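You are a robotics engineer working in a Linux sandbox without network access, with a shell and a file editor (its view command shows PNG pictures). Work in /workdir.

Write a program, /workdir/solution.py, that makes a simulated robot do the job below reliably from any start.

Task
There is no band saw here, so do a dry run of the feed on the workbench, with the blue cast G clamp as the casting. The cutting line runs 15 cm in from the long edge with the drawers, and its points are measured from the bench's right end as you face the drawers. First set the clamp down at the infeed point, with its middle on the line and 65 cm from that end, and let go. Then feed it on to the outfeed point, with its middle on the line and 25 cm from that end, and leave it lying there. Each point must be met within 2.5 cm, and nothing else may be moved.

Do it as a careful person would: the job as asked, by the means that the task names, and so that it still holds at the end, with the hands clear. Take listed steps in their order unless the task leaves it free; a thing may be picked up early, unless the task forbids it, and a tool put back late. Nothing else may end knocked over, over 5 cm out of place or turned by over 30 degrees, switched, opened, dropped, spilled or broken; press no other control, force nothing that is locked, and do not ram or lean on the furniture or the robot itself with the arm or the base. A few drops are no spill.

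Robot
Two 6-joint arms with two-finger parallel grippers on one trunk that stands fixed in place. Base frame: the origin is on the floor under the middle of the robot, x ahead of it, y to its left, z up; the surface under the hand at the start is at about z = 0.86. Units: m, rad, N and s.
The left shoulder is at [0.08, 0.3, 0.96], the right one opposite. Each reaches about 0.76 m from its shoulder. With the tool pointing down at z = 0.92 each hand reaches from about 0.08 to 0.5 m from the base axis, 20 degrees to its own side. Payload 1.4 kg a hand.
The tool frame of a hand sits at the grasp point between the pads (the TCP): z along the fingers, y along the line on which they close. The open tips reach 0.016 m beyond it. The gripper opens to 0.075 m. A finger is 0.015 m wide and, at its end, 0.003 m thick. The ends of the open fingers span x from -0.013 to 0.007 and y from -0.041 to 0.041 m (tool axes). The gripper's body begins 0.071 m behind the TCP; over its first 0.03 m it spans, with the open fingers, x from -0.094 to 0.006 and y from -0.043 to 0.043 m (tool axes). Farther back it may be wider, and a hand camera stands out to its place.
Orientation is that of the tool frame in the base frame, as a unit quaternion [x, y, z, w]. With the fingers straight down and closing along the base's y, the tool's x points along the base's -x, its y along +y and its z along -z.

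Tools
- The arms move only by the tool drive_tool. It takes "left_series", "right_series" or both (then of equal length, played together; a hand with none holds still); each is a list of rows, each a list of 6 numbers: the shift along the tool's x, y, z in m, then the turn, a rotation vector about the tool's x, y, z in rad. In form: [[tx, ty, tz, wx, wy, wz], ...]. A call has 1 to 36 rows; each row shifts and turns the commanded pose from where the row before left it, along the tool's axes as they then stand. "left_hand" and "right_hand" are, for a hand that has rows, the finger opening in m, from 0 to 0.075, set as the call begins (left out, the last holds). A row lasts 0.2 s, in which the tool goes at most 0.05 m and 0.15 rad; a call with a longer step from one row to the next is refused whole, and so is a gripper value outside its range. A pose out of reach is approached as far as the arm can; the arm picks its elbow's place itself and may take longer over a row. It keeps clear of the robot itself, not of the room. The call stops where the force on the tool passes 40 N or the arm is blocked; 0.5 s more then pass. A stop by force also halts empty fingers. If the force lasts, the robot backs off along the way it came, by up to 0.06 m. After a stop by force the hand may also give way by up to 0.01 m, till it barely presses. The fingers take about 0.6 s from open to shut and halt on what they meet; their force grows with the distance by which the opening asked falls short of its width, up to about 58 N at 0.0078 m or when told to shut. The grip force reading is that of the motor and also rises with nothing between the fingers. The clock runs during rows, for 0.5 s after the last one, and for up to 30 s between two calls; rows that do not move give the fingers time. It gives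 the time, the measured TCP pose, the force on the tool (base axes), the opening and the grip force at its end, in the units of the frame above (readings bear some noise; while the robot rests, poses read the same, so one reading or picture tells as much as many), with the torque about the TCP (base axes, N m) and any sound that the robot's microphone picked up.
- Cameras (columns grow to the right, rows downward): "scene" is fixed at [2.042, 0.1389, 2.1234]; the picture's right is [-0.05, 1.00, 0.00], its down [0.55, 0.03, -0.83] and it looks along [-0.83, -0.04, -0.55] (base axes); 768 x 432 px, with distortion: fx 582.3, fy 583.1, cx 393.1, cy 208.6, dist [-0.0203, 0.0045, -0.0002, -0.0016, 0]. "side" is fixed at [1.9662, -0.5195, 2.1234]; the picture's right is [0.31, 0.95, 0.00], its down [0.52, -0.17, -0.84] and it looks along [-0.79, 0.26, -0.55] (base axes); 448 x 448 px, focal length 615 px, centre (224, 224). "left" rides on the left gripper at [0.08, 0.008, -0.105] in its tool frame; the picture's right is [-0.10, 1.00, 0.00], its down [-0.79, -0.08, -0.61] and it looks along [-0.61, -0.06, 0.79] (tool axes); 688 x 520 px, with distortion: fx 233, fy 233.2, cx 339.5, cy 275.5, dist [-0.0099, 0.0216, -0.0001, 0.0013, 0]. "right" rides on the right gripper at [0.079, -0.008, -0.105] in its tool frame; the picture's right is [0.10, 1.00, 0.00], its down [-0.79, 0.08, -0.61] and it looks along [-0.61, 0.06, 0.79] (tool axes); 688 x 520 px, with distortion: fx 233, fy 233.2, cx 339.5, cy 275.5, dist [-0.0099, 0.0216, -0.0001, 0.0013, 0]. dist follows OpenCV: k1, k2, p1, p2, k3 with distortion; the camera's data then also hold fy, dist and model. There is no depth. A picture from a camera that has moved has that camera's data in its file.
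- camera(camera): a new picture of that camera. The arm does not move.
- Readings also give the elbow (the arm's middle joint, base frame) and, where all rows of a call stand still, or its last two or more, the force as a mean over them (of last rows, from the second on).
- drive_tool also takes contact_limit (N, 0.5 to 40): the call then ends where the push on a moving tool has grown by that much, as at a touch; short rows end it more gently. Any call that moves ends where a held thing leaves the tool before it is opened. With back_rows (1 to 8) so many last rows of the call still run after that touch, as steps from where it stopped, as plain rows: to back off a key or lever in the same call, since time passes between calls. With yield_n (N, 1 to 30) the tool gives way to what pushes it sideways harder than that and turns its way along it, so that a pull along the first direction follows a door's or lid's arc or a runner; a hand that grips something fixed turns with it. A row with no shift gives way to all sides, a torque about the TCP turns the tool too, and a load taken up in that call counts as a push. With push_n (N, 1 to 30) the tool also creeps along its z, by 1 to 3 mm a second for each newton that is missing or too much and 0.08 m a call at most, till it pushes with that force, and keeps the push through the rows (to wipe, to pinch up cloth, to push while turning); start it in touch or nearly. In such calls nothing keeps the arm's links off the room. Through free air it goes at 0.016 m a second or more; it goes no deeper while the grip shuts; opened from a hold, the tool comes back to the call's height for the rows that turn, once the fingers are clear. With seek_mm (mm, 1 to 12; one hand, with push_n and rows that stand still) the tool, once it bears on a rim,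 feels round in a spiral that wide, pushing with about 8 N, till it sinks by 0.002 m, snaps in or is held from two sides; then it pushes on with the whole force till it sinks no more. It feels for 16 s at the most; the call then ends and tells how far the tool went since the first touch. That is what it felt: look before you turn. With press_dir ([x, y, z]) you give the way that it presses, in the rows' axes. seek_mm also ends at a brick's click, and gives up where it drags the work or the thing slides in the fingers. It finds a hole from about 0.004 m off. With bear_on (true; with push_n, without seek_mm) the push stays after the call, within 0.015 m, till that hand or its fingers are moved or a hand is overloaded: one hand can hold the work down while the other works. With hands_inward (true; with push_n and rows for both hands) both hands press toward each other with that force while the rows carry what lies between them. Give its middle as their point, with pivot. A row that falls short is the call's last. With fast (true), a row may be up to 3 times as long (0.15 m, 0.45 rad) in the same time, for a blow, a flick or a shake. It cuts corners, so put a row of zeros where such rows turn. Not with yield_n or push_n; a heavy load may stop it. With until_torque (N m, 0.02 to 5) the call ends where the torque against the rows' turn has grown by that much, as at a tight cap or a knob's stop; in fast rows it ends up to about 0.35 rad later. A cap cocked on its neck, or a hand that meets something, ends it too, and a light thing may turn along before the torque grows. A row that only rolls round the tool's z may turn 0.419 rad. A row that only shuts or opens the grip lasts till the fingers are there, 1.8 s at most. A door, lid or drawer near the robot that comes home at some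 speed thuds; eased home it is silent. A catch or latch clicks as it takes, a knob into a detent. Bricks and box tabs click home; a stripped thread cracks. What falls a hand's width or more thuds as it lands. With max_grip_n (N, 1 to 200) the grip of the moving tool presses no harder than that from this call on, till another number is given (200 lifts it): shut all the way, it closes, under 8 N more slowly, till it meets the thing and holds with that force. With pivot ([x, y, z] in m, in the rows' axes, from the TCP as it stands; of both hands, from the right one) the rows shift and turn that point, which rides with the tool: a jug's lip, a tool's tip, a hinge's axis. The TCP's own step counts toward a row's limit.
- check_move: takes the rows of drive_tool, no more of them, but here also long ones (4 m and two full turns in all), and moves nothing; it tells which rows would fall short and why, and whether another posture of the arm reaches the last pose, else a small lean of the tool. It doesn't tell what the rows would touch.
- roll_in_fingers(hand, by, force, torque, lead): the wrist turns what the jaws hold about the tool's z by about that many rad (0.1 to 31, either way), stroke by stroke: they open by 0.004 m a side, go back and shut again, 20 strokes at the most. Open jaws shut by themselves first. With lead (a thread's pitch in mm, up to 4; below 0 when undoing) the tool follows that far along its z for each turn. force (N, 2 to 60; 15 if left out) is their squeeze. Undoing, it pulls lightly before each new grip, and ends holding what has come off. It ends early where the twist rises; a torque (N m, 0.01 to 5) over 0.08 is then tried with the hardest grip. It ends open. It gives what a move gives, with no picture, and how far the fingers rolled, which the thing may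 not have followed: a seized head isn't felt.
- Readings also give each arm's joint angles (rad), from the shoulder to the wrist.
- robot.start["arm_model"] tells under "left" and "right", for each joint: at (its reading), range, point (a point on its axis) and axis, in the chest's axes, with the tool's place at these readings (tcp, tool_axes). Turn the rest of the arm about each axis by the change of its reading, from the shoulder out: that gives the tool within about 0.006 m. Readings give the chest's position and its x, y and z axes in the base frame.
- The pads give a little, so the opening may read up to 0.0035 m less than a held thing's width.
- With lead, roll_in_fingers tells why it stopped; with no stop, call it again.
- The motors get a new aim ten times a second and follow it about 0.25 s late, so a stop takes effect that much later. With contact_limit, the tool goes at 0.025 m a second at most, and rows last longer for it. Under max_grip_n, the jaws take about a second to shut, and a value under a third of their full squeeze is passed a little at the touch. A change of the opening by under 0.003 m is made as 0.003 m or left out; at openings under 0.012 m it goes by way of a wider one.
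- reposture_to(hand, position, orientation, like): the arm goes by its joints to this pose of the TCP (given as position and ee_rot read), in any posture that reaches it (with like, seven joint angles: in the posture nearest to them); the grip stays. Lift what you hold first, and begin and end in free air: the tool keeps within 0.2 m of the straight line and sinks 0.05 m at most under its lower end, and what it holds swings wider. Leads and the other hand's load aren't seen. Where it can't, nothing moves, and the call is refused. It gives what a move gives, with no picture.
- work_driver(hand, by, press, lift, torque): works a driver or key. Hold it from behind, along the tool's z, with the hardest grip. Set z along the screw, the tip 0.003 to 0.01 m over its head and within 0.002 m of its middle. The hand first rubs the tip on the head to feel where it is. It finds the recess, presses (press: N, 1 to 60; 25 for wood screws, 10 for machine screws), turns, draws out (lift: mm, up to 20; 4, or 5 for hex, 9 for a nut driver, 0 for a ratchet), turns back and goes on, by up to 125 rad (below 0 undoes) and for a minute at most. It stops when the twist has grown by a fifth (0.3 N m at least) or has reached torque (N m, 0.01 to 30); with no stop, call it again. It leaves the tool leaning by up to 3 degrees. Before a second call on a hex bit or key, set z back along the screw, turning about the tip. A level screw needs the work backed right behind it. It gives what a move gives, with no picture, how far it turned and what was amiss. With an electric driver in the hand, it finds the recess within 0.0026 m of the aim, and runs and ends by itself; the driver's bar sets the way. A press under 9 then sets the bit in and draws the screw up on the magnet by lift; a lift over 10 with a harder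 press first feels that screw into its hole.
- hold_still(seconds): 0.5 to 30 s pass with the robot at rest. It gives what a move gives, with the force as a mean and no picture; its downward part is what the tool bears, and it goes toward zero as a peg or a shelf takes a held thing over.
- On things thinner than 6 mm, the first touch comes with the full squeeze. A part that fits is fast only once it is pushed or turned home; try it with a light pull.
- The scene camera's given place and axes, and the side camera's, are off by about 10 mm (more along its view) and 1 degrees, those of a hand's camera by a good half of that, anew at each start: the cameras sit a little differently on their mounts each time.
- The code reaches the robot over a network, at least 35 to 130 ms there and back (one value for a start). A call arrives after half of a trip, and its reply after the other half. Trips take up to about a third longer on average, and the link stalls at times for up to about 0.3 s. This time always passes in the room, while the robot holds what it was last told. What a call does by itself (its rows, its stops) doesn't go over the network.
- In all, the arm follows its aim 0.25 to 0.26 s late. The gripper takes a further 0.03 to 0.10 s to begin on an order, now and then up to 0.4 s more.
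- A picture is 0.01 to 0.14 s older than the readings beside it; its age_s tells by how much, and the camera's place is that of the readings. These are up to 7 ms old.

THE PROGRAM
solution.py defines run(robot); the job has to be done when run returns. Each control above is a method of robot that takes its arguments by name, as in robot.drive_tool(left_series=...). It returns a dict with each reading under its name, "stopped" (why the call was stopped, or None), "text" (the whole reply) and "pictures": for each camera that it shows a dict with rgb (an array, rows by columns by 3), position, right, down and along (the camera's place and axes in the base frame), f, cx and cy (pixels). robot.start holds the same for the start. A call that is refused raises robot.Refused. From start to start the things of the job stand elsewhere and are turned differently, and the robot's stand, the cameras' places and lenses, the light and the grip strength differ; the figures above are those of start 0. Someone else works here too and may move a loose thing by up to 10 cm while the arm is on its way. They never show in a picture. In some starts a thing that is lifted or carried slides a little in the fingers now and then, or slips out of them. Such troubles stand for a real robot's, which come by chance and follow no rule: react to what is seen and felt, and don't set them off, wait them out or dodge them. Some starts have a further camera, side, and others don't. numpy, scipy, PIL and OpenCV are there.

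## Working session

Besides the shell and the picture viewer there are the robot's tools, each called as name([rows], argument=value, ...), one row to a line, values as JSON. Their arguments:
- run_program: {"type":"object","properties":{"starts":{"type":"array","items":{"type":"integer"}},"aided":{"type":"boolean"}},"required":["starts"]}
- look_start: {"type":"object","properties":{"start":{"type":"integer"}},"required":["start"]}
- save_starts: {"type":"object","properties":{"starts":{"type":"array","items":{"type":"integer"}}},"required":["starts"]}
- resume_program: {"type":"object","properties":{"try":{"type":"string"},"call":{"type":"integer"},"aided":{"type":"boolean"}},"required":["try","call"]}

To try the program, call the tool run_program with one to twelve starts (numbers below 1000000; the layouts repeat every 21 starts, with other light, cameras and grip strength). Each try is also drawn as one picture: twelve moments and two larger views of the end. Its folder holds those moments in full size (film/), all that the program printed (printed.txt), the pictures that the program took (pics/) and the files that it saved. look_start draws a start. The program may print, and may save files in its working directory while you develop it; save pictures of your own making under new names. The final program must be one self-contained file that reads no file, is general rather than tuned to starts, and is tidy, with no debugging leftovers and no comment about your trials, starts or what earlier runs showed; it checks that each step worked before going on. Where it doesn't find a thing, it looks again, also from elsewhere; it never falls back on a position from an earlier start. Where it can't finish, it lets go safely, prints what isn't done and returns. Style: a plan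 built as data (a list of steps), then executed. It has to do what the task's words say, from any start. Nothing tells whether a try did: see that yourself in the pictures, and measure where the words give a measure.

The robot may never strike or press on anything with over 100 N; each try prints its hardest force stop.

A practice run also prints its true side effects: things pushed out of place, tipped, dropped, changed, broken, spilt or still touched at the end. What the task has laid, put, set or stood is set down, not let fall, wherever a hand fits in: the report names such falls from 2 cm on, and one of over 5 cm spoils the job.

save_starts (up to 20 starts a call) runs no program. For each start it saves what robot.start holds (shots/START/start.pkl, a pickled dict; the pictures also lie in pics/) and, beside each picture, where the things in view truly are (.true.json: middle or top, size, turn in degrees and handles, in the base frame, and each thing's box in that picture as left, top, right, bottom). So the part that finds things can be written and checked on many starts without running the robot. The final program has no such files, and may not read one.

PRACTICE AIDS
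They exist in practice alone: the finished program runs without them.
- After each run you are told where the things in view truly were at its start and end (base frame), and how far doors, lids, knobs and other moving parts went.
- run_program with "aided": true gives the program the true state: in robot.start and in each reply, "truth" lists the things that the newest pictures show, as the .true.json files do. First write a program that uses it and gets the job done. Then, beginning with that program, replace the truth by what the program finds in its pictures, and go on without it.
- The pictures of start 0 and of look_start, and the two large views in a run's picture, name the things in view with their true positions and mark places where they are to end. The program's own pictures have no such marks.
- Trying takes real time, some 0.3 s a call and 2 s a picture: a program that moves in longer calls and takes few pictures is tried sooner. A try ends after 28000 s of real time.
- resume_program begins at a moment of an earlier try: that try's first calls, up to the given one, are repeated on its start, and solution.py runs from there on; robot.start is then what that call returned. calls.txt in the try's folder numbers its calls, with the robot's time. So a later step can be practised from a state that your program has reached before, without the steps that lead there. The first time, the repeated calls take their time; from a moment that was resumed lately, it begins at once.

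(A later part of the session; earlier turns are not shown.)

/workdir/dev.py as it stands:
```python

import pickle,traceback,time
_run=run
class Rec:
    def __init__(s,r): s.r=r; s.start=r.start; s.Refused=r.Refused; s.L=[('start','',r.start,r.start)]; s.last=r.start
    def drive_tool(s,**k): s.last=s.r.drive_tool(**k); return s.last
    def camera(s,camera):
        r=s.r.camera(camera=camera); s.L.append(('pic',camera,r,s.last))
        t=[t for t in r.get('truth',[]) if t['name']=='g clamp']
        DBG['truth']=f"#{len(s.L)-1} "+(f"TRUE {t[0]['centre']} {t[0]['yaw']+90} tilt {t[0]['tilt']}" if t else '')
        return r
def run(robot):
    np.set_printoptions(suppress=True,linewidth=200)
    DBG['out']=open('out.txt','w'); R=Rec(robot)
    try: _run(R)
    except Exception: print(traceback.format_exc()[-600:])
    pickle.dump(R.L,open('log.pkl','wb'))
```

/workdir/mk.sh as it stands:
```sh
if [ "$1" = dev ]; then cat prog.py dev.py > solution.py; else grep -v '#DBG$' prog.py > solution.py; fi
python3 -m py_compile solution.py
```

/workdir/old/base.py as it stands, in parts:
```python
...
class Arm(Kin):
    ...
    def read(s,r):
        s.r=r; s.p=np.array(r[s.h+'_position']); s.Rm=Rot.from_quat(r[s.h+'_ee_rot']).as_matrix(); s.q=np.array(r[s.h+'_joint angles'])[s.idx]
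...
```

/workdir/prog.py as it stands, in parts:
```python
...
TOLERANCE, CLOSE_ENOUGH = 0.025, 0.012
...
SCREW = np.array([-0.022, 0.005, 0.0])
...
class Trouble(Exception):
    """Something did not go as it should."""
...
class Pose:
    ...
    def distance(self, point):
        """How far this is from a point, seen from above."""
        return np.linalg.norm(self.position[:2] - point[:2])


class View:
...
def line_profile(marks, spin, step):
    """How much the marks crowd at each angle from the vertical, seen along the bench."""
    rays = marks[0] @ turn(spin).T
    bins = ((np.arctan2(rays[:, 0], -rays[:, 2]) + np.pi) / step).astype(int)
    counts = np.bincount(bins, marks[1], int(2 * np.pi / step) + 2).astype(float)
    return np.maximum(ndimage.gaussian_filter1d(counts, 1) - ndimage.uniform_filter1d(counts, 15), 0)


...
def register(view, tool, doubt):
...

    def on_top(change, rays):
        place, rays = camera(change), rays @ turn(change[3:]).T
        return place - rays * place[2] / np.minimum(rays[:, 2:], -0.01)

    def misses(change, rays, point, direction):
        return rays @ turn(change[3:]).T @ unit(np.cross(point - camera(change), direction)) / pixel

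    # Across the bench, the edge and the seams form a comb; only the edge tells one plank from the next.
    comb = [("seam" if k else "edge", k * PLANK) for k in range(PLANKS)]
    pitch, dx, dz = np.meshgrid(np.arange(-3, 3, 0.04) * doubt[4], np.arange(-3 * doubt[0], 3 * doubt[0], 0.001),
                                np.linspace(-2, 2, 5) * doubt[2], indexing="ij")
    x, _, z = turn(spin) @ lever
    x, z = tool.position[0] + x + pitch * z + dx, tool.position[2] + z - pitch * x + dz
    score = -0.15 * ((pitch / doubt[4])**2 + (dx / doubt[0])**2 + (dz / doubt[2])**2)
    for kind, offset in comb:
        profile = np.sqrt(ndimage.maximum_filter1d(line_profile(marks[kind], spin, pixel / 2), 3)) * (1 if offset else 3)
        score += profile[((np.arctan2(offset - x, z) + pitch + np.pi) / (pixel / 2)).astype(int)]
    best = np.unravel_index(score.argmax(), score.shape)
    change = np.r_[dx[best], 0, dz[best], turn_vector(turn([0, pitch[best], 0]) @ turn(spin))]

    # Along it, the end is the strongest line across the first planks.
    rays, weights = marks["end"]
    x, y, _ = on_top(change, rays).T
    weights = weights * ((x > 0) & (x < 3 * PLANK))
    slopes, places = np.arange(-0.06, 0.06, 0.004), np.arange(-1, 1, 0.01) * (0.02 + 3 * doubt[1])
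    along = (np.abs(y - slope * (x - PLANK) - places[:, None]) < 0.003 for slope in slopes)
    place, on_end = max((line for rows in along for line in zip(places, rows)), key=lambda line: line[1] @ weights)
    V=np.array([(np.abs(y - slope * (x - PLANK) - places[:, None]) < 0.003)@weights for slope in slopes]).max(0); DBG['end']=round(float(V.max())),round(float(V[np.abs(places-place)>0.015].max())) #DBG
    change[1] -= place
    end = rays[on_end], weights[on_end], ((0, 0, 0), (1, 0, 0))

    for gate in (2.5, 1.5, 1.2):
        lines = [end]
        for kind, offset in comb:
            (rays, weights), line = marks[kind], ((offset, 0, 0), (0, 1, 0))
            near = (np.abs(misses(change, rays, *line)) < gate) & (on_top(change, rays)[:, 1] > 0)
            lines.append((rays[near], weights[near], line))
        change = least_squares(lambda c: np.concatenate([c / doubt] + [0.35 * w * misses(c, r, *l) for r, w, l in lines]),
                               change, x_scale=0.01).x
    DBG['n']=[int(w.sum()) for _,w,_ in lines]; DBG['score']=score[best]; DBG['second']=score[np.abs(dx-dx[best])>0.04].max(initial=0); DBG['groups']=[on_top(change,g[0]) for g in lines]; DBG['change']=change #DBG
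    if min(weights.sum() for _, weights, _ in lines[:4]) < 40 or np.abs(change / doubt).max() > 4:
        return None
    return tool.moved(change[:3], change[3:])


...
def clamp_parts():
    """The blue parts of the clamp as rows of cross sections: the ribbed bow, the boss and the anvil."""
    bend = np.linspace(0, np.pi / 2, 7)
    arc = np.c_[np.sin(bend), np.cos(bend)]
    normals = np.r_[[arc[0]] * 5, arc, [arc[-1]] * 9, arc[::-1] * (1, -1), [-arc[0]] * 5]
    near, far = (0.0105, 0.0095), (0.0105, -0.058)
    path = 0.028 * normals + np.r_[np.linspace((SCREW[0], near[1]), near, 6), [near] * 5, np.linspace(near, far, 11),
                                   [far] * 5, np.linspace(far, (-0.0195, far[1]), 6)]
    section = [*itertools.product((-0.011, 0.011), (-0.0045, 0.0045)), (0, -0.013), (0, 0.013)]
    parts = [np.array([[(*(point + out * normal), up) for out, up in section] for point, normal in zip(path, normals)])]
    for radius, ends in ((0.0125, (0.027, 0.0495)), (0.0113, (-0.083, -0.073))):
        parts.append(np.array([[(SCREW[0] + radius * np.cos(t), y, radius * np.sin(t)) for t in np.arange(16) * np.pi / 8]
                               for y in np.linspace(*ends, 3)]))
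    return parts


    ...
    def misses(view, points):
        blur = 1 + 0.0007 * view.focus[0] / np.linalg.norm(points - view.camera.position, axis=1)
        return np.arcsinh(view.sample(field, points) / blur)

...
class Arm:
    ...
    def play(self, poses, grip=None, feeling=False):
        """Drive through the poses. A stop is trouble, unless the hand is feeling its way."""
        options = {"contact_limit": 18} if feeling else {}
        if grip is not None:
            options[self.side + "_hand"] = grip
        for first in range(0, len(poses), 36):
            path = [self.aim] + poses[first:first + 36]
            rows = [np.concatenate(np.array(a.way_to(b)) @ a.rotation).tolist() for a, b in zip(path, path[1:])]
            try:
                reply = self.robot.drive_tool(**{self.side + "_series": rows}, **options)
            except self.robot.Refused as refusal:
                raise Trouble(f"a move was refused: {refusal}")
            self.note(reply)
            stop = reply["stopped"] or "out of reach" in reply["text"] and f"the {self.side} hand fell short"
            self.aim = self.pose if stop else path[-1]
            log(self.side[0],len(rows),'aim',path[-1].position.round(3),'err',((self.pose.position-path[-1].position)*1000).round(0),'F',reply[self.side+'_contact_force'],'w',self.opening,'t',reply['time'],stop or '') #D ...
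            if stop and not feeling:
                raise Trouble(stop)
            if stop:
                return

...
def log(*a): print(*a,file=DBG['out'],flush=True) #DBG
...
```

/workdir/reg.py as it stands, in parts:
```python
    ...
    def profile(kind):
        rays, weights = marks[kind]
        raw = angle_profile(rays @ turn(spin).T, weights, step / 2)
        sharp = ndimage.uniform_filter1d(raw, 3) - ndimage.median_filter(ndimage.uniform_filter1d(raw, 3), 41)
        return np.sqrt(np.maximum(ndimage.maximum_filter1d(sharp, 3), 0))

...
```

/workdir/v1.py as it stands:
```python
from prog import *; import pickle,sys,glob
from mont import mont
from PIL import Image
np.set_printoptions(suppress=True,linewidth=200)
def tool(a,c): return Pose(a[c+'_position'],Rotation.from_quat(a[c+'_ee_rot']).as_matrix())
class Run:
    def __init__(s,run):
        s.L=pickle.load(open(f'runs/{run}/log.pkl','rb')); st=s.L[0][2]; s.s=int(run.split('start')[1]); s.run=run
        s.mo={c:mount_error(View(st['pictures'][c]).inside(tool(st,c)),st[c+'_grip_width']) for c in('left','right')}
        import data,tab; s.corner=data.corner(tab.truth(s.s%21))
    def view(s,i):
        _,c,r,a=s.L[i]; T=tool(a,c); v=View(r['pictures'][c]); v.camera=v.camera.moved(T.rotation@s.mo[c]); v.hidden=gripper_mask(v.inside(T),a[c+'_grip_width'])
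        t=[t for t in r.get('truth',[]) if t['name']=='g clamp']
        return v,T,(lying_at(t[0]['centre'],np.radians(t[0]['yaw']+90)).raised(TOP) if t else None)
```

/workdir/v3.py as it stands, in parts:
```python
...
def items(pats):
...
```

```bash
cd /workdir && python3 - <<'E'
import pickle,glob,numpy as np,collections
W=collections.defaultdict(float)
for f in sorted(glob.glob('runs/01[012]_*/log.pkl')):
    T=collections.defaultdict(list)
    for _,_,r,_ in pickle.load(open(f,'rb')):
        for t in r.get('truth',[]):
            if 'centre' in t: T[t['name']].append(t['centre'])
    for n,p in T.items(): W[n]=max(W[n],np.ptp(np.array(p),axis=0).max())
print({n:round(w,3) for n,w in W.items()})
s=open('prog.py').read()
def rep(a,b):
    global s
    assert s.count(a)==1,a
    s=s.replace(a,b)
rep('''            stop = reply["stopped"] or "out of reach" in reply["text"] and f"the {self.side} hand fell short"
''','''            stop = reply["stopped"] or ("out of reach" if "out of reach" in reply["text"] else None)
''')
rep("raise Trouble(stop)",'raise Trouble(f"a move was {stop}")')
open('prog.py','w').write(s)
E
sh mk.sh; python3 -m pyflakes solution.py 2>&1 | head; grep -c '' solution.py; awk 'length>120{print FILENAME": "FNR": "length}' solution.py; grep -n -E 'DBG|log\(|truth' solution.py; sed -n 1,60p solution.py; sed -n '/^class Grasp/,$p' solution.py
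```

```text
{'g clamp': np.float64(0.572), 'middle bench drawer': 0.0, 'open stain tin': 0.0, 'short perch rail': 0.0, 'right bench drawer': 0.0, 'stain cup': 0.0, 'red brush': 0.0, 'stirring stick': 0.0, 'wide paint brush': 0.0, 'sanding block': 0.0, 'water jar': 0.0, 'wire brush': 0.0, 'box of wood screws': 0.0, 'microfibre rag': 0.0, 'dust mask': 0.0}
python3.13: No module named pyflakes
707
solution.py: 274: 121
solution.py: 295: 122
solution.py: 315: 122
166:    red, green, blue = cv2.split(np.log(cv2.GaussianBlur(view.rgb, (0, 0), 0.7) + 10))
199:    above = np.stack([view.sample(channel, grid) for channel in cv2.split(np.log(view.rgb + 10))], -1)
"""Dry run of a band saw feed on the workbench, with the blue G clamp as the casting.

The bench frame has its origin at the top's right corner on the drawers' side; x runs in from
that edge and y along it. A raised hand camera sees the edges, the plank seams and the clamp
in one picture, which places the clamp on the bench whatever the arm's readings are off by.
The hand then finds the clamp again from close by, takes it by its screw and moves it by the
distance that is missing. Units are m and rad, and degrees for the hand's attitudes.
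"""
import contextlib
import copy
import itertools

import cv2
import numpy as np
from scipy import ndimage
from scipy.optimize import least_squares
from scipy.spatial.transform import Rotation

INFEED, OUTFEED = np.array([0.15, 0.65]), np.array([0.15, 0.25])
TOLERANCE, CLOSE_ENOUGH = 0.025, 0.012
LIFT = 0.045  # As told to the arm, which sags by nearly half of it under the clamp.

PLAN = [
    ("find the bench and the clamp", "prepare", {}),
    ("set the clamp down at the infeed point and let go", "bring", {"goal": INFEED, "lift": LIFT}),
    ("feed the clamp on to the outfeed point", "bring", {"goal": OUTFEED, "lift": 0.0, "start": INFEED}),
    ("take the hands clear", "withdraw", {}),
]

TOP, PLANK, PLANKS = 0.86, 0.154, 5
OPEN, HALF_OPEN, ON_SCREW = 0.042, 0.022, (0.006, 0.014)
HOVER = 0.06
ATTEMPTS = 10
HANDING_OVER = 300  # The strain of a grasp that a change of hands is worth.
UNSEEN, SEEN = 0.05, 0.015  # The doubt of the bench's place.
CLOSE_DOUBT = (0.02, 0.02, 0.012, 0.08, 0.08, 0.2)  # Of the clamp's place and turn, in a close look.

# The clamp's frame has its origin in its middle; x points to its back and y to the tommy bar.
LYING = 0.0135
SCREW = np.array([-0.022, 0.005, 0.0])

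# Hand, position in the bench frame and attitude from which the bench is looked over.
VIEWPOINTS = [
    ("left", (0.025, 0.45, 0.23), (-148, 34, -4)),
    ("right", (0.02, 0.30, 0.22), (138, 39, -15)),
    ("left", (0.015, 0.40, 0.20), (-157, 37, 0)),
    ("right", (0.06, 0.14, 0.19), (90, 22, -22)),
]
PARKING = {"left": ((0.28, 0.48, 1.0), (-20, 10, 5)), "right": ((0.28, -0.52, 1.0), (20, 10, -5))}

# The outer and inner edge of a finger as its camera sees them, from the pad's face, in the tool frame.
FINGER_EDGES = ([(0.003, 0.005, 0.017), (0.0056, 0.0055, 0.002), (0.0076, 0.007, -0.014), (0.0126, 0.013, -0.042)],
                [(-0.003, 0, 0.016), (-0.014, 0, 0.004), (-0.024, 0, -0.014), (-0.034, 0, -0.032)])
FINGER_ROOT = [(0.018, 0.022, -0.065), (-0.045, 0, -0.065)]
GRIPPER_BODY = np.array(list(itertools.product((-0.03, 0.01), (-0.065, 0.065), (-0.066, -0.12))))


class Trouble(Exception):
    """Something did not go as it should."""

class Grasp:
    """A hold across the clamp's screw, pitched along it and rolled round it to reach farther."""

    def __init__(self, arm, way, pitch, roll):
        self.arm, self.rotation = arm, attitude(90 * way, roll, pitch * way)
        self.strain = pitch**2 + 3 * roll**2

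    def pose(self, clamp, opening=OPEN):
        """Where the tool has the screw between its fingers, and the lower tip just clears the bench."""
        rotation = about_z(clamp.yaw()) @ self.rotation
        local = clamp.rotation.T @ rotation
        tips = np.array([(x, y * (opening / 2 + 0.003), 0.016) for x in (-0.01, 0.005) for y in (-1, 1)])
        centred = SCREW + 0.003 * local[:, 0]
        too_low = 0.001 - LYING - centred[2] - np.min(tips @ local[2])
        return Pose((clamp * Pose(centred + local[:, 2] * too_low / local[2, 2])).position, rotation)

    def reaches(self, clamp):
        """Whether the arm can hold the clamp there and lift it, with some reach to spare."""
        pose = self.pose(clamp)
        pose = pose.moved(0.02 * unit((pose.position - self.arm.points[0]) * (1, 1, 0)))
        return all(self.arm.solve(pose.raised(height), (0.08,) * 5 + (0.25,)) is not None for height in (HOVER, 0))


def lying_at(point, yaw):
    return Pose((*point[:2], LYING), about_z(yaw))


# ---------------------------------------------------------------- the job

class Job:
    def __init__(self, robot):
        self.robot = robot
        self.arms = {side: Arm(robot, side) for side in ("left", "right")}
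        self.unparked = list(self.arms.values())
        self.grasps = sorted((Grasp(*choice) for choice in itertools.product(
            self.arms.values(), (-1, 1), range(-10, 31, 5), range(-40, 41, 5))), key=lambda grasp: grasp.strain)
        # Until the bench is seen, it is sought with its edge under the hands and the two points either side.
        self.bench = Pose((self.arms["left"].pose.position[0] - 0.04, -(INFEED[1] + OUTFEED[1]) / 2, TOP))
        self.bench_doubt = UNSEEN
        self.clamp = None

    def prepare(self):
        """Lift the hands, take the bench's direction from the fixed cameras and find the clamp."""
        for arm in self.arms.values():
            arm.line(arm.aim.raised(0.08))
        views = [View(picture).inside(self.bench) for name, picture in self.robot.start["pictures"].items()
                 if name not in self.arms]
        yaw = np.mean([plank_direction(line_marks(view, 1.6), 0.15, 1 / view.focus[0])[2] for view in views])
        self.bench.rotation = about_z(-yaw)
        self.locate()

    def withdraw(self, but=None):
        for arm in self.unparked:
            if arm is not but:
                position, angles = PARKING[arm.side]
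                arm.swing(Pose(position, attitude(*angles)))
        self.unparked = [but] if but else []

    def locate(self):
        """Find where the clamp lies on the bench, from one viewpoint after another."""
        in_use = [arm.side for arm in self.unparked]
        for side, position, angles in 2 * sorted(VIEWPOINTS, key=lambda viewpoint: viewpoint[0] not in in_use):
            arm, viewpoint = self.arms[side], self.bench * Pose(position, attitude(*angles))
            if arm.solve(viewpoint) is None:
                continue
            self.withdraw(but=arm)
            try:
                arm.swing(viewpoint, grip=0.0)
            except Trouble as trouble:
                print(f"Looking from elsewhere, as {trouble}.")
                continue
            view, read = arm.look().inside(self.bench), self.bench.inverse() * arm.pose
            true = register(view, read, np.array([self.bench_doubt] * 2 + [0.007] + [0.055] * 3))
            self.bench_doubt = UNSEEN if true is None else SEEN
            if true is None:
                continue
            self.bench = self.bench * Pose((read.position - true.position) * (1, 1, 0))
            clamp = find_clamp(view.taken_from(true * read.inverse() * view.camera), lying_at((0.22, 0.45), 0),
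                               (0.25, 0.45), (0.02, 0.02, 0.001, 0.01, 0.01, 0.2))
            if clamp is not None:
                self.clamp = lying_at(clamp.position, clamp.yaw())
                return
        raise Trouble("the clamp or the bench's corner is not to be seen")

    def leg(self, clamp, point):
        """The easiest grasp that takes the clamp onto the line and along it to a point, and its route."""
        on_line = lying_at((point[0], clamp.position[1]), clamp.yaw())
        ends = [lying_at(point, yaw) for yaw in (np.pi * round(clamp.yaw() / np.pi), clamp.yaw())]
        for grasp in self.grasps:
            if grasp.reaches(self.bench * clamp) and grasp.reaches(self.bench * on_line):
                for end in ends:
                    if grasp.reaches(self.bench * end):
                        return grasp.strain, grasp, [on_line, end]
        return np.inf, None, []

    def next_leg(self, goal):
        """Straight to the goal, or to the line before the robot's chest, where the other hand can take over."""
        strain, grasp, route = self.leg(self.clamp, goal)
        between = goal[0], self.bench.inverse().position[1]
        if strain > HANDING_OVER and self.clamp.distance(between) > 0.03:
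            first = self.leg(self.clamp, between)
            if first[1] and max(first[0], self.leg(first[2][-1], goal)[0]) + HANDING_OVER < strain:
                _, grasp, route = first
        if grasp is None:
            raise Trouble("the clamp lies out of reach")
        return grasp, route

    def take(self, grasp):
        """Close a hand on the screw. Returns the clamp's pose as that hand's readings have it."""
        arm, seen = grasp.arm, self.bench * self.clamp
        self.withdraw(but=arm)
        arm.swing(grasp.pose(seen).raised(HOVER), grip=OPEN)
        for allowed, height, rounds in ((0.04, 0.03, 2), (0.012, 0, 1), (0.012, 0, 1)):
            before, seen = seen, find_clamp(arm.look(), seen, (0.12, 0.12), CLOSE_DOUBT)
            if seen is None or seen.distance(before.position) > allowed:
                raise Trouble("the clamp is not where it was")
            arm.reach(grasp.pose(seen).raised(height), rounds, feeling=height == 0)
        if np.linalg.norm(grasp.pose(seen).position - arm.pose.position) > 0.01:
            raise Trouble("the fingers did not get round the screw")
        arm.line(arm.aim.moved(grasp.pose(seen).way_to(grasp.pose(seen, HALF_OPEN))[0]), grip=HALF_OPEN, feeling=True)
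        arm.grip(0.0)
        if not arm.holds_screw():
            raise Trouble("the fingers did not close on the screw")
        return seen

    def carry(self, arm, seen, route, lift):
        """Move the held clamp along a route and leave it resting on the bench at its end."""
        hold = seen.inverse() * Pose(arm.pose.position, arm.aim.rotation)
        start = self.bench * self.clamp
        route = [seen.moved(*start.way_to(self.bench * place)) for place in route]
        end = route[-1] = route[-1].raised(min(0, TOP + LYING - seen.position[2]))
        try:
            for place in [seen] * (lift > 0) + route:
                arm.line((place * hold).raised(lift), 0.018)
        finally:
            if lift and arm.holds_screw():
                arm.line(arm.aim.raised((end * hold).position[2] - arm.aim.position[2]), feeling=True)
        if not arm.holds_screw():
            raise Trouble("the clamp slipped out of the fingers")
        held = find_clamp(arm.look(), arm.pose * hold.inverse(), (0.05, 0.05), CLOSE_DOUBT)
        if held is not None:
            place = arm.pose.position + end.position - held.position
            for _ in range(3):
                if arm.pose.distance(place) > 0.004:
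                    arm.line(arm.aim.moved((place - arm.pose.position) * (1, 1, 0)), 0.01)

    def let_go(self, arm):
        """Ease off, so that the hand does not spring away, then open the fingers and rise."""
        if arm.opening < HALF_OPEN + 0.01:
            arm.line(Pose(arm.pose.position, arm.aim.rotation), feeling=True)
            arm.grip(OPEN)
        arm.line(arm.aim.raised(max(0, TOP + 0.025 + HOVER - arm.pose.position[2])), 0.015)

    def bring(self, goal, lift, start=None):
        """Bring the clamp to a point, beginning at another if one is given, and see that it lies there."""
        for _ in range(ATTEMPTS):
            if start is not None and self.clamp.distance(start) > 0.8 * TOLERANCE:
                print("The clamp was moved off its starting point; putting it back.")
                self.bring(start, LIFT)
            grasp, route = self.next_leg(goal)
            set_down = False
            try:
                seen = self.take(grasp)
                start = None
                self.carry(grasp.arm, seen, route, lift)
                set_down = True
            except Trouble as trouble:
                print(f"Looking again, as {trouble}.")
            finally:
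                self.let_go(grasp.arm)
            self.locate()
            if set_down and self.clamp.distance(goal) < CLOSE_ENOUGH:
                print(f"The clamp lies {1000 * self.clamp.distance(goal):.0f} mm from the point.")
                return
        raise Trouble(f"the clamp is still {1000 * self.clamp.distance(goal):.0f} mm from the point")


def run(robot):
    job = Job(robot)
    for number, (name, action, arguments) in enumerate(PLAN):
        try:
            getattr(job, action)(**arguments)
        except Trouble as trouble:
            print(f"Stopped, as {trouble}. Not done: " + "; ".join(step[0] for step in PLAN[number:]) + ".")
            with contextlib.suppress(Trouble):
                job.withdraw()
            return
        print(f"Done: {name}.")
```

```bash
cd /workdir && grep -h -E 'stopped|short' runs/01[012]_*/out.txt | grep -v 'left the tool' | cut -c1-220; python3 - <<'E'
s=open('prog.py').read()
def rep(a,b):
    global s
    assert s.count(a)==1,a
    s=s.replace(a,b)
rep("# As told to the arm, which sags by nearly half of it under the clamp.","# As told to the arm, whose soft joints sag under the clamp.")
rep("TOLERANCE, CLOSE_ENOUGH = 0.025, 0.012","CLOSE_ENOUGH, TOO_FAR = 0.012, 0.02  # Both leave room for errors of sight within the 25 mm allowed.")
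rep("> 0.8 * TOLERANCE:","> TOO_FAR:")
rep('''            if set_down and self.clamp.distance(goal) < CLOSE_ENOUGH:
                print(f"The clamp lies {1000 * self.clamp.distance(goal):.0f} mm from the point.")
                return
        raise Trouble(f"the clamp is still {1000 * self.clamp.distance(goal):.0f} mm from the point")
''','''            if set_down and self.clamp.distance(goal) < CLOSE_ENOUGH:
                break
        print(f"The clamp lies {1000 * self.clamp.distance(goal):.0f} mm from the point.")
        if self.clamp.distance(goal) > TOO_FAR:
            raise Trouble("the clamp could not be brought nearer")
''')
rep('''        profile = np.sqrt(ndimage.maximum_filter1d(line_profile(marks[kind], spin, pixel / 2), 3)) * (1 if offset else 3)
        score += profile[((np.arctan2(offset - x, z) + pitch + np.pi) / (pixel / 2)).astype(int)]
''','''        profile = np.sqrt(ndimage.maximum_filter1d(line_profile(marks[kind], spin, pixel / 2), 3))
        bins = ((np.arctan2(offset - x, z) + pitch + np.pi) / (pixel / 2)).astype(int)
        score += profile[bins] * (3 if kind == "edge" else 1)
''')
rep('''        change = least_squares(lambda c: np.concatenate([c / doubt] + [0.35 * w * misses(c, r, *l) for r, w, l in lines]),
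                               change, x_scale=0.01).x
''','''        change = least_squares(residuals, change, x_scale=0.01, args=(lines,)).x
''')
rep('''    # Across the bench, the edge and the seams''','''    def residuals(change, lines):
        return np.concatenate([change / doubt] + [0.35 * weights * misses(change, rays, *line)
                                                  for rays, weights, line in lines])

    # Across the bench, the edge and the seams''')
rep('''        parts.append(np.array([[(SCREW[0] + radius * np.cos(t), y, radius * np.sin(t)) for t in np.arange(16) * np.pi / 8]
                               for y in np.linspace(*ends, 3)]))
''','''        ring = [(SCREW[0] + radius * np.cos(t), radius * np.sin(t)) for t in np.arange(16) * np.pi / 8]
        parts.append(np.array([[(x, y, z) for x, z in ring] for y in np.linspace(*ends, 3)]))
''')
rep('''    # Along it, the end is the strongest line across the first planks.''','''    # Along it, the end is the strongest line across the first planks at which the wood ceases.''')
rep('''    for gate in (2.5, 1.5, 1.2):''','''    # All lines together then give the pose, from the marks within a few pixels of them.
    for gate in (2.5, 1.5, 1.2):''')
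open('prog.py','w').write(s)
E
OMP_NUM_THREADS=1 python3 v3.py '011_*' | head -4; sh mk.sh; awk 'length>120{print FNR": "length}' solution.py; python3 - <<'E'
import ast,re,collections
src=open('/workdir/solution.py').read(); t=ast.parse(src)
used=collections.Counter(n.id for n in ast.walk(t) if isinstance(n,ast.Name) and isinstance(n.ctx,ast.Load))+collections.Counter(n.attr for n in ast.walk(t) if isinstance(n,ast.Attribute) and isinstance(n.ctx,ast.Load))
d={n.name for n in ast.walk(t) if isinstance(n,(ast.FunctionDef,ast.ClassDef))}|{n.id for n in ast.walk(t) if isinstance(n,ast.Name) and isinstance(n.ctx,ast.Store)}|{n.attr for n in ast.walk(t) if isinstance(n,ast.Attribute) and isinstance(n.ctx,ast.Store)}
print('unused:',sorted(x for x in d if not used[x]))
E
sed -n '/^# -* seeing the bench/,/^def clamp_parts/p' solution.py; tail -c 120 solution.py
```

```text
53
left 38 [-0.8  3.3] [0.5 1.6] [1.6 6.6]
right 15 [-0.9  1.6] [0.6 1. ] [2.  2.8]
-- bad
unused: ['_', '__init__', '__mul__', 'prepare', 'run']
# ---------------------------------------------------------------- seeing the bench

def line_marks(view, length):
    """Weighted rays to where a 'seam', an 'edge' along the bench or an 'end' across it shows."""
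    cell = 0.002
    grid = level_grid(np.arange(-0.2, PLANK * PLANKS + 0.03, cell), np.arange(-0.2, length, cell))
    above = np.stack([view.sample(channel, grid) for channel in cv2.split(np.log(view.rgb + 10))], -1)
    seen = ndimage.minimum_filter(view.sees(grid), 9, mode="constant")

    # For its brightness, the wood has a warmer colour than the floor, in the sun as in the shade.
    warmth = ndimage.gaussian_filter(above[..., 0] - above[..., 2] - 0.1 * above.mean(2), 3)
    middle = seen & (np.abs(grid[..., :2] - (0.2, 0.45)) < (0.12, 0.38)).all(2)
    wood = np.clip((warmth - np.median(warmth[middle] if middle.any() else warmth) + 0.13) / 0.08, 0, 1)

    marks = {}
    for kind, axis in (("seam", 0), ("edge", 0), ("end", 1)):
        image = ndimage.gaussian_filter(above, (4, 0.7, 0) if axis else (0.7, 4, 0))
        if kind == "seam":
            level, trust = -image.mean(2), 1
            strength = (level - np.maximum(np.roll(level, 3, axis), np.roll(level, -3, axis))) / 0.12
        else:
            level, step = (np.linalg.norm(np.roll(image, n, axis) - np.roll(image, -n, axis), axis=2) for n in (1, 4))
            strength = np.minimum(level, step) / 0.4
            trust = np.maximum(np.roll(wood, -7, axis) - np.roll(wood, 7, axis), 0.15)
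        before, after = np.roll(level, 1, axis), np.roll(level, -1, axis)
        found = seen & (level > before) & (level >= after) & (strength > 0.25)
        points = grid[found]
        points[:, axis] += 0.5 * cell * (before - after)[found] / (before + after - 2 * level)[found]
        marks[kind] = unit(points - view.camera.position), (np.minimum(strength, 1) * trust)[found]
    return marks


def line_profile(marks, spin, step):
    """How much the marks crowd at each angle from the vertical, seen along the bench."""
    rays = marks[0] @ turn(spin).T
    bins = ((np.arctan2(rays[:, 0], -rays[:, 2]) + np.pi) / step).astype(int)
    counts = np.bincount(bins, marks[1], int(2 * np.pi / step) + 2).astype(float)
    return np.maximum(ndimage.gaussian_filter1d(counts, 1) - ndimage.uniform_filter1d(counts, 15), 0)


def plank_direction(marks, reach, pixel):
    """The turn of the camera that lines the seams and the long edges up with the y axis."""
    lengthwise = [np.concatenate(pair) for pair in zip(marks["seam"], marks["edge"])]

    def sharpness(spin, step):
        profile = line_profile(lengthwise, spin, step)
        return np.sqrt(np.sort(profile[profile == ndimage.maximum_filter1d(profile, 15)])[-5:]).sum()

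    best = np.zeros(3)
    for offsets, step in ((np.linspace(-reach, reach, 41), pixel), (np.linspace(-reach, reach, 17) / 8, pixel / 2)):
        best = max((best + (a, 0, b) for a in offsets for b in offsets), key=lambda spin: sharpness(spin, step))
    return best


def register(view, tool, doubt):
    """Where a tool truly is, by the bench's edges and seams in its camera's view, or None.

    The view and the tool's pose as read are told in the bench frame as far as that is known.
    """
    marks, pixel = line_marks(view, 0.9), 1 / view.focus[0]
    lever = view.camera.position - tool.position
    spin = plank_direction(marks, 3 * doubt[3], pixel)

    def camera(change):
        return tool.position + change[:3] + turn(change[3:]) @ lever

    def on_top(change, rays):
        place, rays = camera(change), rays @ turn(change[3:]).T
        return place - rays * place[2] / np.minimum(rays[:, 2:], -0.01)

    def misses(change, rays, point, direction):
        return rays @ turn(change[3:]).T @ unit(np.cross(point - camera(change), direction)) / pixel

    def residuals(change, lines):
        return np.concatenate([change / doubt] + [0.35 * weights * misses(change, rays, *line)
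                                                  for rays, weights, line in lines])

    # Across the bench, the edge and the seams form a comb; only the edge tells one plank from the next.
    comb = [("seam" if k else "edge", k * PLANK) for k in range(PLANKS)]
    pitch, dx, dz = np.meshgrid(np.arange(-3, 3, 0.04) * doubt[4], np.arange(-3 * doubt[0], 3 * doubt[0], 0.001),
                                np.linspace(-2, 2, 5) * doubt[2], indexing="ij")
    x, _, z = turn(spin) @ lever
    x, z = tool.position[0] + x + pitch * z + dx, tool.position[2] + z - pitch * x + dz
    score = -0.15 * ((pitch / doubt[4])**2 + (dx / doubt[0])**2 + (dz / doubt[2])**2)
    for kind, offset in comb:
        profile = np.sqrt(ndimage.maximum_filter1d(line_profile(marks[kind], spin, pixel / 2), 3))
        bins = ((np.arctan2(offset - x, z) + pitch + np.pi) / (pixel / 2)).astype(int)
        score += profile[bins] * (3 if kind == "edge" else 1)
    best = np.unravel_index(score.argmax(), score.shape)
    change = np.r_[dx[best], 0, dz[best], turn_vector(turn([0, pitch[best], 0]) @ turn(spin))]

    # Along it, the end is the strongest line across the first planks at which the wood ceases.
    rays, weights = marks["end"]
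    x, y, _ = on_top(change, rays).T
    weights = weights * ((x > 0) & (x < 3 * PLANK))
    slopes, places = np.arange(-0.06, 0.06, 0.004), np.arange(-1, 1, 0.01) * (0.02 + 3 * doubt[1])
    along = (np.abs(y - slope * (x - PLANK) - places[:, None]) < 0.003 for slope in slopes)
    place, on_end = max((line for rows in along for line in zip(places, rows)), key=lambda line: line[1] @ weights)
    change[1] -= place
    end = rays[on_end], weights[on_end], ((0, 0, 0), (1, 0, 0))

    # All lines together then give the pose, from the marks within a few pixels of them.
    for gate in (2.5, 1.5, 1.2):
        lines = [end]
        for kind, offset in comb:
            (rays, weights), line = marks[kind], ((offset, 0, 0), (0, 1, 0))
            near = (np.abs(misses(change, rays, *line)) < gate) & (on_top(change, rays)[:, 1] > 0)
            lines.append((rays[near], weights[near], line))
        change = least_squares(residuals, change, x_scale=0.01, args=(lines,)).x
    if min(weights.sum() for _, weights, _ in lines[:4]) < 40 or np.abs(change / doubt).max() > 4:
        return None
    return tool.moved(change[:3], change[3:])


# ---------------------------------------------------------------- seeing the clamp

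def clamp_parts():
   with contextlib.suppress(Trouble):
                job.withdraw()
            return
        print(f"Done: {name}.")
```

run_program(starts=[200,201,202,203,204,205,206,207,208,209,210,211])

```text
start 200: the program ran to its end; ended at 29 s after 12 calls; force stops 0; side effects: none; picture: runs/013_start200/film.png
truly, at the start (base frame, m): g clamp middle [0.59, -0.07, 0.873], turned -90.0 degrees; middle bench drawer middle [0.566, 0.37, 0.73], slid to 0.0 (shut 0.0, open 0.33); open stain tin middle [0.7, -0.34, 0.918], turned -90.0 degrees; right bench drawer middle [0.566, -0.09, 0.73], slid to 0.0 (shut 0.0, open 0.33); short perch rail middle [0.685, 0.46, 0.879], turned -89.0 degrees; red brush middle [0.8, 0.23, 0.865], turned -86.0 degrees; stain cup middle [0.71, 0.03, 0.896], turned -90.0 degrees; stirring stick middle [0.805, -0.155, 0.862], turned 0.0 degrees
truly, at the end (base frame, m): g clamp middle [0.54, -0.007, 0.873], turned -86.0 degrees; stain cup middle [0.71, 0.03, 0.896], turned -90.0 degrees; right bench drawer middle [0.566, -0.09, 0.73], slid to 0.0 (shut 0.0, open 0.33); stirring stick middle [0.805, -0.155, 0.862], turned 0.0 degrees; open stain tin middle [0.7, -0.34, 0.918], turned -90.0 degrees; red brush middle [0.8, 0.23, 0.865], turned -86.0 degrees; middle bench drawer middle [0.566, 0.37, 0.73], slid to 0.0 (shut 0.0, open 0.33); short perch rail middle [0.685, 0.46, 0.879], turned -89.0 degrees; wide paint brush middle [0.865, 0.22, 0.868], turned -87.0 degrees
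truly, parts that move: middle bench drawer slides from 0 (shut) to 330 (open) mm: 0 at the start, 0 to 0 on the way, 0 at the end; right bench drawer slides from 0 (shut) to 330 (open) mm: 0 at the start, 0 to 0 on the way, 0 at the end
Done: find the bench and the clamp.
Looking again, as the clamp is not where it was.
Looking from elsewhere, as the right hand has no way there.
Looking from elsewhere, as the right hand has no way there.
Stopped, as the right hand has no way there. Not done: set the clamp down at the infeed point and let go; feed the clamp on to the outfeed point; take the hands clear.

start 201: the program ran to its end; ended at 136 s after 86 calls; force stops 0; side effects: none; picture: runs/013_start201/film.png
truly, at the start (base frame, m): g clamp middle [0.386, -0.059, 0.873], turned -90.0 degrees; workbench top [0.695, 0.42, 0.86], turned -90.0 degrees; middle bench drawer middle [0.516, 0.42, 0.73], slid to 0.0 (shut 0.0, open 0.33); open stain tin middle [0.65, -0.29, 0.918], turned -90.0 degrees; short perch rail middle [0.635, 0.51, 0.879], turned -89.0 degrees; right bench drawer middle [0.516, -0.04, 0.73], slid to 0.0 (shut 0.0, open 0.33); stain cup middle [0.66, 0.08, 0.896], turned -90.0 degrees; red brush middle [0.75, 0.28, 0.865], turned -86.0 degrees; stirring stick middle [0.755, -0.105, 0.862], turned 0.0 degrees; wide paint brush middle [0.815, 0.27, 0.868], turned -87.0 degrees; sanding block middle [0.785, 0.52, 0.875], turned -96.0 degrees
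truly, at the end (base frame, m): g clamp middle [0.457, -0.128, 0.873], turned -90.0 degrees; workbench top [0.695, 0.42, 0.86], turned -90.0 degrees; middle bench drawer middle [0.516, 0.42, 0.73], slid to 0.0 (shut 0.0, open 0.33); short perch rail middle [0.635, 0.51, 0.879], turned -89.0 degrees; open stain tin middle [0.65, -0.29, 0.918], turned -90.0 degrees
truly, parts that move: middle bench drawer slides from 0 (shut) to 330 (open) mm: 0 at the start, 0 to 0 on the way, 0 at the end; right bench drawer slides from 0 (shut) to 330 (open) mm: 0 at the start, 0 to 0 on the way, 0 at the end
Done: find the bench and the clamp.
The clamp lies 0 mm from the point.
Done: set the clamp down at the infeed point and let go.
The clamp lies 5 mm from the point.
Done: feed the clamp on to the outfeed point.
Done: take the hands clear.

start 202: the program ran to its end; ended at 124 s after 81 calls; force stops 0; side effects: none; picture: runs/013_start202/film.png
truly, at the start (base frame, m): g clamp middle [0.5, 0.009, 0.873], turned -90.0 degrees; middle bench drawer middle [0.566, 0.37, 0.73], slid to 0.0 (shut 0.0, open 0.33); open stain tin middle [0.7, -0.34, 0.918], turned -90.0 degrees; right bench drawer middle [0.566, -0.09, 0.73], slid to 0.0 (shut 0.0, open 0.33); short perch rail middle [0.685, 0.46, 0.879], turned -89.0 degrees; red brush middle [0.8, 0.23, 0.865], turned -86.0 degrees; stain cup middle [0.71, 0.03, 0.896], turned -90.0 degrees; stirring stick middle [0.805, -0.155, 0.862], turned 0.0 degrees
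truly, at the end (base frame, m): g clamp middle [0.512, -0.181, 0.873], turned -91.0 degrees; middle bench drawer middle [0.566, 0.37, 0.73], slid to 0.0 (shut 0.0, open 0.33); short perch rail middle [0.685, 0.46, 0.879], turned -89.0 degrees
truly, parts that move: middle bench drawer slides from 0 (shut) to 330 (open) mm: 0 at the start, 0 to 0 on the way, 0 at the end; right bench drawer slides from 0 (shut) to 330 (open) mm: 0 at the start, 0 to 0 on the way, 0 at the end
Done: find the bench and the clamp.
Looking again, as a move was stopped in row 7 (left hand): the held thing left the tool; the commanded pose is now the measured one.
The clamp lies 1 mm from the point.
Done: set the clamp down at the infeed point and let go.
The clamp lies 1 mm from the point.
Done: feed the clamp on to the outfeed point.
Done: take the hands clear.

start 203: the program ran to its end; ended at 167 s after 105 calls; force stops 0; side effects: none; picture: runs/013_start203/film.png
truly, at the start (base frame, m): g clamp middle [0.557, -0.137, 0.873], turned -90.0 degrees; workbench top [0.745, 0.37, 0.86], turned -90.0 degrees; middle bench drawer middle [0.566, 0.37, 0.73], slid to 0.0 (shut 0.0, open 0.33); open stain tin middle [0.7, -0.34, 0.918], turned -90.0 degrees; right bench drawer middle [0.566, -0.09, 0.73], slid to 0.0 (shut 0.0, open 0.33); short perch rail middle [0.685, 0.46, 0.879], turned -89.0 degrees; red brush middle [0.8, 0.23, 0.865], turned -86.0 degrees; stain cup middle [0.71, 0.03, 0.896], turned -90.0 degrees; stirring stick middle [0.805, -0.155, 0.862], turned 0.0 degrees
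truly, at the end (base frame, m): g clamp middle [0.509, -0.174, 0.873], turned -92.0 degrees; workbench top [0.745, 0.37, 0.86], turned -90.0 degrees; middle bench drawer middle [0.566, 0.37, 0.73], slid to 0.0 (shut 0.0, open 0.33); short perch rail middle [0.685, 0.46, 0.879], turned -89.0 degrees
truly, parts that move: middle bench drawer slides from 0 (shut) to 330 (open) mm: 0 at the start, 0 to 0 on the way, 0 at the end; right bench drawer slides from 0 (shut) to 330 (open) mm: 0 at the start, 0 to 0 on the way, 0 at the end
Done: find the bench and the clamp.
Looking again, as the clamp is not where it was.
Looking again, as a move was stopped in row 3 (right hand): the held thing left the tool; the commanded pose is now the measured one.
The clamp lies 1 mm from the point.
Done: set the clamp down at the infeed point and let go.
The clamp lies 8 mm from the point.
Done: feed the clamp on to the outfeed point.
Done: take the hands clear.

start 204: the program ran to its end; ended at 102 s after 64 calls; force stops 0; side effects: none; picture: runs/013_start204/film.png
truly, at the start (base frame, m): g clamp middle [0.555, 0.02, 0.873], turned -90.0 degrees; middle bench drawer middle [0.616, 0.37, 0.73], slid to 0.0 (shut 0.0, open 0.33); right bench drawer middle [0.616, -0.09, 0.73], slid to 0.0 (shut 0.0, open 0.33); open stain tin middle [0.75, -0.34, 0.918], turned -90.0 degrees; short perch rail middle [0.735, 0.46, 0.879], turned -89.0 degrees
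truly, at the end (base frame, m): g clamp middle [0.558, -0.176, 0.873], turned -94.0 degrees; middle bench drawer middle [0.616, 0.37, 0.73], slid to 0.0 (shut 0.0, open 0.33)
truly, parts that move: middle bench drawer slides from 0 (shut) to 330 (open) mm: 0 at the start, 0 to 0 on the way, 0 at the end; right bench drawer slides from 0 (shut) to 330 (open) mm: 0 at the start, 0 to 0 on the way, 0 at the end
Done: find the bench and the clamp.
The clamp lies 5 mm from the point.
Done: set the clamp down at the infeed point and let go.
The clamp lies 7 mm from the point.
Done: feed the clamp on to the outfeed point.
Done: take the hands clear.

start 205: the program ran to its end; ended at 205 s after 132 calls; force stops 0; side effects: none; picture: runs/013_start205/film.png
truly, at the start (base frame, m): g clamp middle [0.565, -0.101, 0.873], turned -90.0 degrees; workbench top [0.745, 0.42, 0.86], turned -90.0 degrees; middle bench drawer middle [0.566, 0.42, 0.73], slid to 0.0 (shut 0.0, open 0.33); open stain tin middle [0.7, -0.29, 0.918], turned -90.0 degrees; right bench drawer middle [0.566, -0.04, 0.73], slid to 0.0 (shut 0.0, open 0.33); short perch rail middle [0.685, 0.51, 0.879], turned -89.0 degrees; stain cup middle [0.71, 0.08, 0.896], turned -90.0 degrees; red brush middle [0.8, 0.28, 0.865], turned -86.0 degrees
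truly, at the end (base frame, m): g clamp middle [0.509, -0.13, 0.873], turned -90.0 degrees; workbench top [0.745, 0.42, 0.86], turned -90.0 degrees; middle bench drawer middle [0.566, 0.42, 0.73], slid to 0.0 (shut 0.0, open 0.33); short perch rail middle [0.685, 0.51, 0.879], turned -89.0 degrees
truly, parts that move: middle bench drawer slides from 0 (shut) to 330 (open) mm: 0 at the start, 0 to 0 on the way, 0 at the end; right bench drawer slides from 0 (shut) to 330 (open) mm: 0 at the start, 0 to 0 on the way, 0 at the end
Done: find the bench and the clamp.
Looking again, as the clamp is not where it was.
Looking again, as a move was stopped in row 5 (left hand): the held thing left the tool; the commanded pose is now the measured one.
Looking again, as a move was stopped in row 8 (left hand): the held thing left the tool; the commanded pose is now the measured one.
The clamp lies 2 mm from the point.
Done: set the clamp down at the infeed point and let go.
The clamp lies 2 mm from the point.
Done: feed the clamp on to the outfeed point.
Done: take the hands clear.

start 206: the program ran to its end; ended at 120 s after 70 calls; force stops 0; side effects: none; picture: runs/013_start206/film.png
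truly, at the start (base frame, m): g clamp middle [0.531, 0.113, 0.873], turned -90.0 degrees; middle bench drawer middle [0.616, 0.42, 0.73], slid to 0.0 (shut 0.0, open 0.33); open stain tin middle [0.75, -0.29, 0.918], turned -90.0 degrees; right bench drawer middle [0.616, -0.04, 0.73], slid to 0.0 (shut 0.0, open 0.33); short perch rail middle [0.735, 0.51, 0.879], turned -89.0 degrees; stain cup middle [0.76, 0.08, 0.896], turned -90.0 degrees
truly, at the end (base frame, m): g clamp middle [0.559, -0.129, 0.873], turned -94.0 degrees; middle bench drawer middle [0.616, 0.42, 0.73], slid to 0.0 (shut 0.0, open 0.33)
truly, parts that move: middle bench drawer slides from 0 (shut) to 330 (open) mm: 0 at the start, 0 to 0 on the way, 0 at the end; right bench drawer slides from 0 (shut) to 330 (open) mm: 0 at the start, 0 to 0 on the way, 0 at the end
Done: find the bench and the clamp.
Looking again, as the clamp is not where it was.
The clamp lies 6 mm from the point.
Done: set the clamp down at the infeed point and let go.
The clamp lies 4 mm from the point.
Done: feed the clamp on to the outfeed point.
Done: take the hands clear.

start 207: the program ran to its end; ended at 169 s after 120 calls; force stops 0; side effects: none; picture: runs/013_start207/film.png
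truly, at the start (base frame, m): g clamp middle [0.494, -0.191, 0.873], turned -90.0 degrees; middle bench drawer middle [0.516, 0.32, 0.73], slid to 0.0 (shut 0.0, open 0.33); right bench drawer middle [0.516, -0.14, 0.73], slid to 0.0 (shut 0.0, open 0.33); short perch rail middle [0.635, 0.41, 0.879], turned -89.0 degrees; open stain tin middle [0.65, -0.39, 0.918], turned -90.0 degrees; stirring stick middle [0.755, -0.205, 0.862], turned 0.0 degrees; red brush middle [0.75, 0.18, 0.865], turned -86.0 degrees; stain cup middle [0.66, -0.02, 0.896], turned -90.0 degrees; sanding block middle [0.785, 0.42, 0.875], turned -96.0 degrees; wide paint brush middle [0.815, 0.17, 0.868], turned -87.0 degrees
truly, at the end (base frame, m): g clamp middle [0.46, -0.228, 0.873], turned -89.0 degrees; short perch rail middle [0.635, 0.41, 0.879], turned -89.0 degrees; middle bench drawer middle [0.516, 0.32, 0.73], slid to 0.0 (shut 0.0, open 0.33); open stain tin middle [0.65, -0.39, 0.918], turned -90.0 degrees
truly, parts that move: middle bench drawer slides from 0 (shut) to 330 (open) mm: 0 at the start, 0 to 0 on the way, 0 at the end; right bench drawer slides from 0 (shut) to 330 (open) mm: 0 at the start, 0 to 0 on the way, 0 at the end
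Done: find the bench and the clamp.
Looking again, as a move was stopped in row 7 (right hand): the held thing left the tool; the commanded pose is now the measured one.
Looking again, as a move was stopped in row 3 (right hand): the held thing left the tool; the commanded pose is now the measured one.
The clamp lies 4 mm from the point.
Done: set the clamp down at the infeed point and let go.
The clamp lies 4 mm from the point.
Done: feed the clamp on to the outfeed point.
Done: take the hands clear.

start 208: the program ran to its end; ended at 117 s after 72 calls; force stops 0; side effects: none; picture: runs/013_start208/film.png
truly, at the start (base frame, m): g clamp middle [0.515, 0.074, 0.873], turned -90.0 degrees; middle bench drawer middle [0.616, 0.42, 0.73], slid to 0.0 (shut 0.0, open 0.33); open stain tin middle [0.75, -0.29, 0.918], turned -90.0 degrees; right bench drawer middle [0.616, -0.04, 0.73], slid to 0.0 (shut 0.0, open 0.33); short perch rail middle [0.735, 0.51, 0.879], turned -89.0 degrees; stain cup middle [0.76, 0.08, 0.896], turned -90.0 degrees
truly, at the end (base frame, m): g clamp middle [0.558, -0.123, 0.873], turned -93.0 degrees; middle bench drawer middle [0.616, 0.42, 0.73], slid to 0.0 (shut 0.0, open 0.33)
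truly, parts that move: middle bench drawer slides from 0 (shut) to 330 (open) mm: 0 at the start, 0 to 0 on the way, 0 at the end; right bench drawer slides from 0 (shut) to 330 (open) mm: 0 at the start, 0 to 0 on the way, 0 at the end
Done: find the bench and the clamp.
Looking again, as the clamp is not where it was.
The clamp lies 5 mm from the point.
Done: set the clamp down at the infeed point and let go.
The clamp lies 8 mm from the point.
Done: feed the clamp on to the outfeed point.
Done: take the hands clear.

start 209: the program ran to its end; ended at 119 s after 84 calls; force stops 0; side effects: none; picture: runs/013_start209/film.png
truly, at the start (base frame, m): g clamp middle [0.523, -0.002, 0.873], turned -90.0 degrees; workbench top [0.745, 0.37, 0.86], turned -90.0 degrees; middle bench drawer middle [0.566, 0.37, 0.73], slid to 0.0 (shut 0.0, open 0.33); open stain tin middle [0.7, -0.34, 0.918], turned -90.0 degrees; right bench drawer middle [0.566, -0.09, 0.73], slid to 0.0 (shut 0.0, open 0.33); short perch rail middle [0.685, 0.46, 0.879], turned -89.0 degrees; red brush middle [0.8, 0.23, 0.865], turned -86.0 degrees; stain cup middle [0.71, 0.03, 0.896], turned -90.0 degrees; stirring stick middle [0.805, -0.155, 0.862], turned 0.0 degrees
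truly, at the end (base frame, m): g clamp middle [0.513, -0.172, 0.873], turned -93.0 degrees; workbench top [0.745, 0.37, 0.86], turned -90.0 degrees; middle bench drawer middle [0.566, 0.37, 0.73], slid to 0.0 (shut 0.0, open 0.33); short perch rail middle [0.685, 0.46, 0.879], turned -89.0 degrees
truly, parts that move: middle bench drawer slides from 0 (shut) to 330 (open) mm: 0 at the start, 0 to 0 on the way, 0 at the end; right bench drawer slides from 0 (shut) to 330 (open) mm: 0 at the start, 0 to 0 on the way, 0 at the end
Done: find the bench and the clamp.
Looking again, as a move was stopped in row 1 (left hand): the held thing left the tool; the commanded pose is now the measured one.
The clamp lies 7 mm from the point.
Done: set the clamp down at the infeed point and let go.
The clamp lies 10 mm from the point.
Done: feed the clamp on to the outfeed point.
Done: take the hands clear.

start 210: the program ran to its end; ended at 102 s after 69 calls; force stops 0; side effects: none; picture: runs/013_start210/film.png
truly, at the start (base frame, m): g clamp middle [0.445, 0.103, 0.873], turned -90.0 degrees; middle bench drawer middle [0.516, 0.42, 0.73], slid to 0.0 (shut 0.0, open 0.33); open stain tin middle [0.65, -0.29, 0.918], turned -90.0 degrees; short perch rail middle [0.635, 0.51, 0.879], turned -89.0 degrees; right bench drawer middle [0.516, -0.04, 0.73], slid to 0.0 (shut 0.0, open 0.33); stain cup middle [0.66, 0.08, 0.896], turned -90.0 degrees; red brush middle [0.75, 0.28, 0.865], turned -86.0 degrees; stirring stick middle [0.755, -0.105, 0.862], turned 0.0 degrees; wide paint brush middle [0.815, 0.27, 0.868], turned -87.0 degrees; sanding block middle [0.785, 0.52, 0.875], turned -96.0 degrees
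truly, at the end (base frame, m): g clamp middle [0.462, -0.128, 0.873], turned -91.0 degrees; middle bench drawer middle [0.516, 0.42, 0.73], slid to 0.0 (shut 0.0, open 0.33); short perch rail middle [0.635, 0.51, 0.879], turned -89.0 degrees
truly, parts that move: middle bench drawer slides from 0 (shut) to 330 (open) mm: 0 at the start, 0 to 0 on the way, 0 at the end; right bench drawer slides from 0 (shut) to 330 (open) mm: 0 at the start, 0 to 0 on the way, 0 at the end
Done: find the bench and the clamp.
The clamp lies 6 mm from the point.
Done: set the clamp down at the infeed point and let go.
Looking again, as the clamp is not where it was.
The clamp lies 4 mm from the point.
Done: feed the clamp on to the outfeed point.
Done: take the hands clear.

start 211: the program ran to its end; ended at 127 s after 72 calls; force stops 0; side effects: none; picture: runs/013_start211/film.png
truly, at the start (base frame, m): g clamp middle [0.624, 0.059, 0.873], turned -90.0 degrees; middle bench drawer middle [0.616, 0.42, 0.73], slid to 0.0 (shut 0.0, open 0.33); open stain tin middle [0.75, -0.29, 0.918], turned -90.0 degrees; right bench drawer middle [0.616, -0.04, 0.73], slid to 0.0 (shut 0.0, open 0.33); short perch rail middle [0.735, 0.51, 0.879], turned -89.0 degrees; stain cup middle [0.76, 0.08, 0.896], turned -90.0 degrees
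truly, at the end (base frame, m): g clamp middle [0.56, -0.136, 0.873], turned -95.0 degrees; middle bench drawer middle [0.616, 0.42, 0.73], slid to 0.0 (shut 0.0, open 0.33)
truly, parts that move: middle bench drawer slides from 0 (shut) to 330 (open) mm: 0 at the start, 0 to 0 on the way, 0 at the end; right bench drawer slides from 0 (shut) to 330 (open) mm: 0 at the start, 0 to 0 on the way, 0 at the end
Done: find the bench and the clamp.
Looking again, as the clamp is not where it was.
The clamp lies 4 mm from the point.
Done: set the clamp down at the infeed point and let go.
The clamp lies 6 mm from the point.
Done: feed the clamp on to the outfeed point.
Done: take the hands clear.
```

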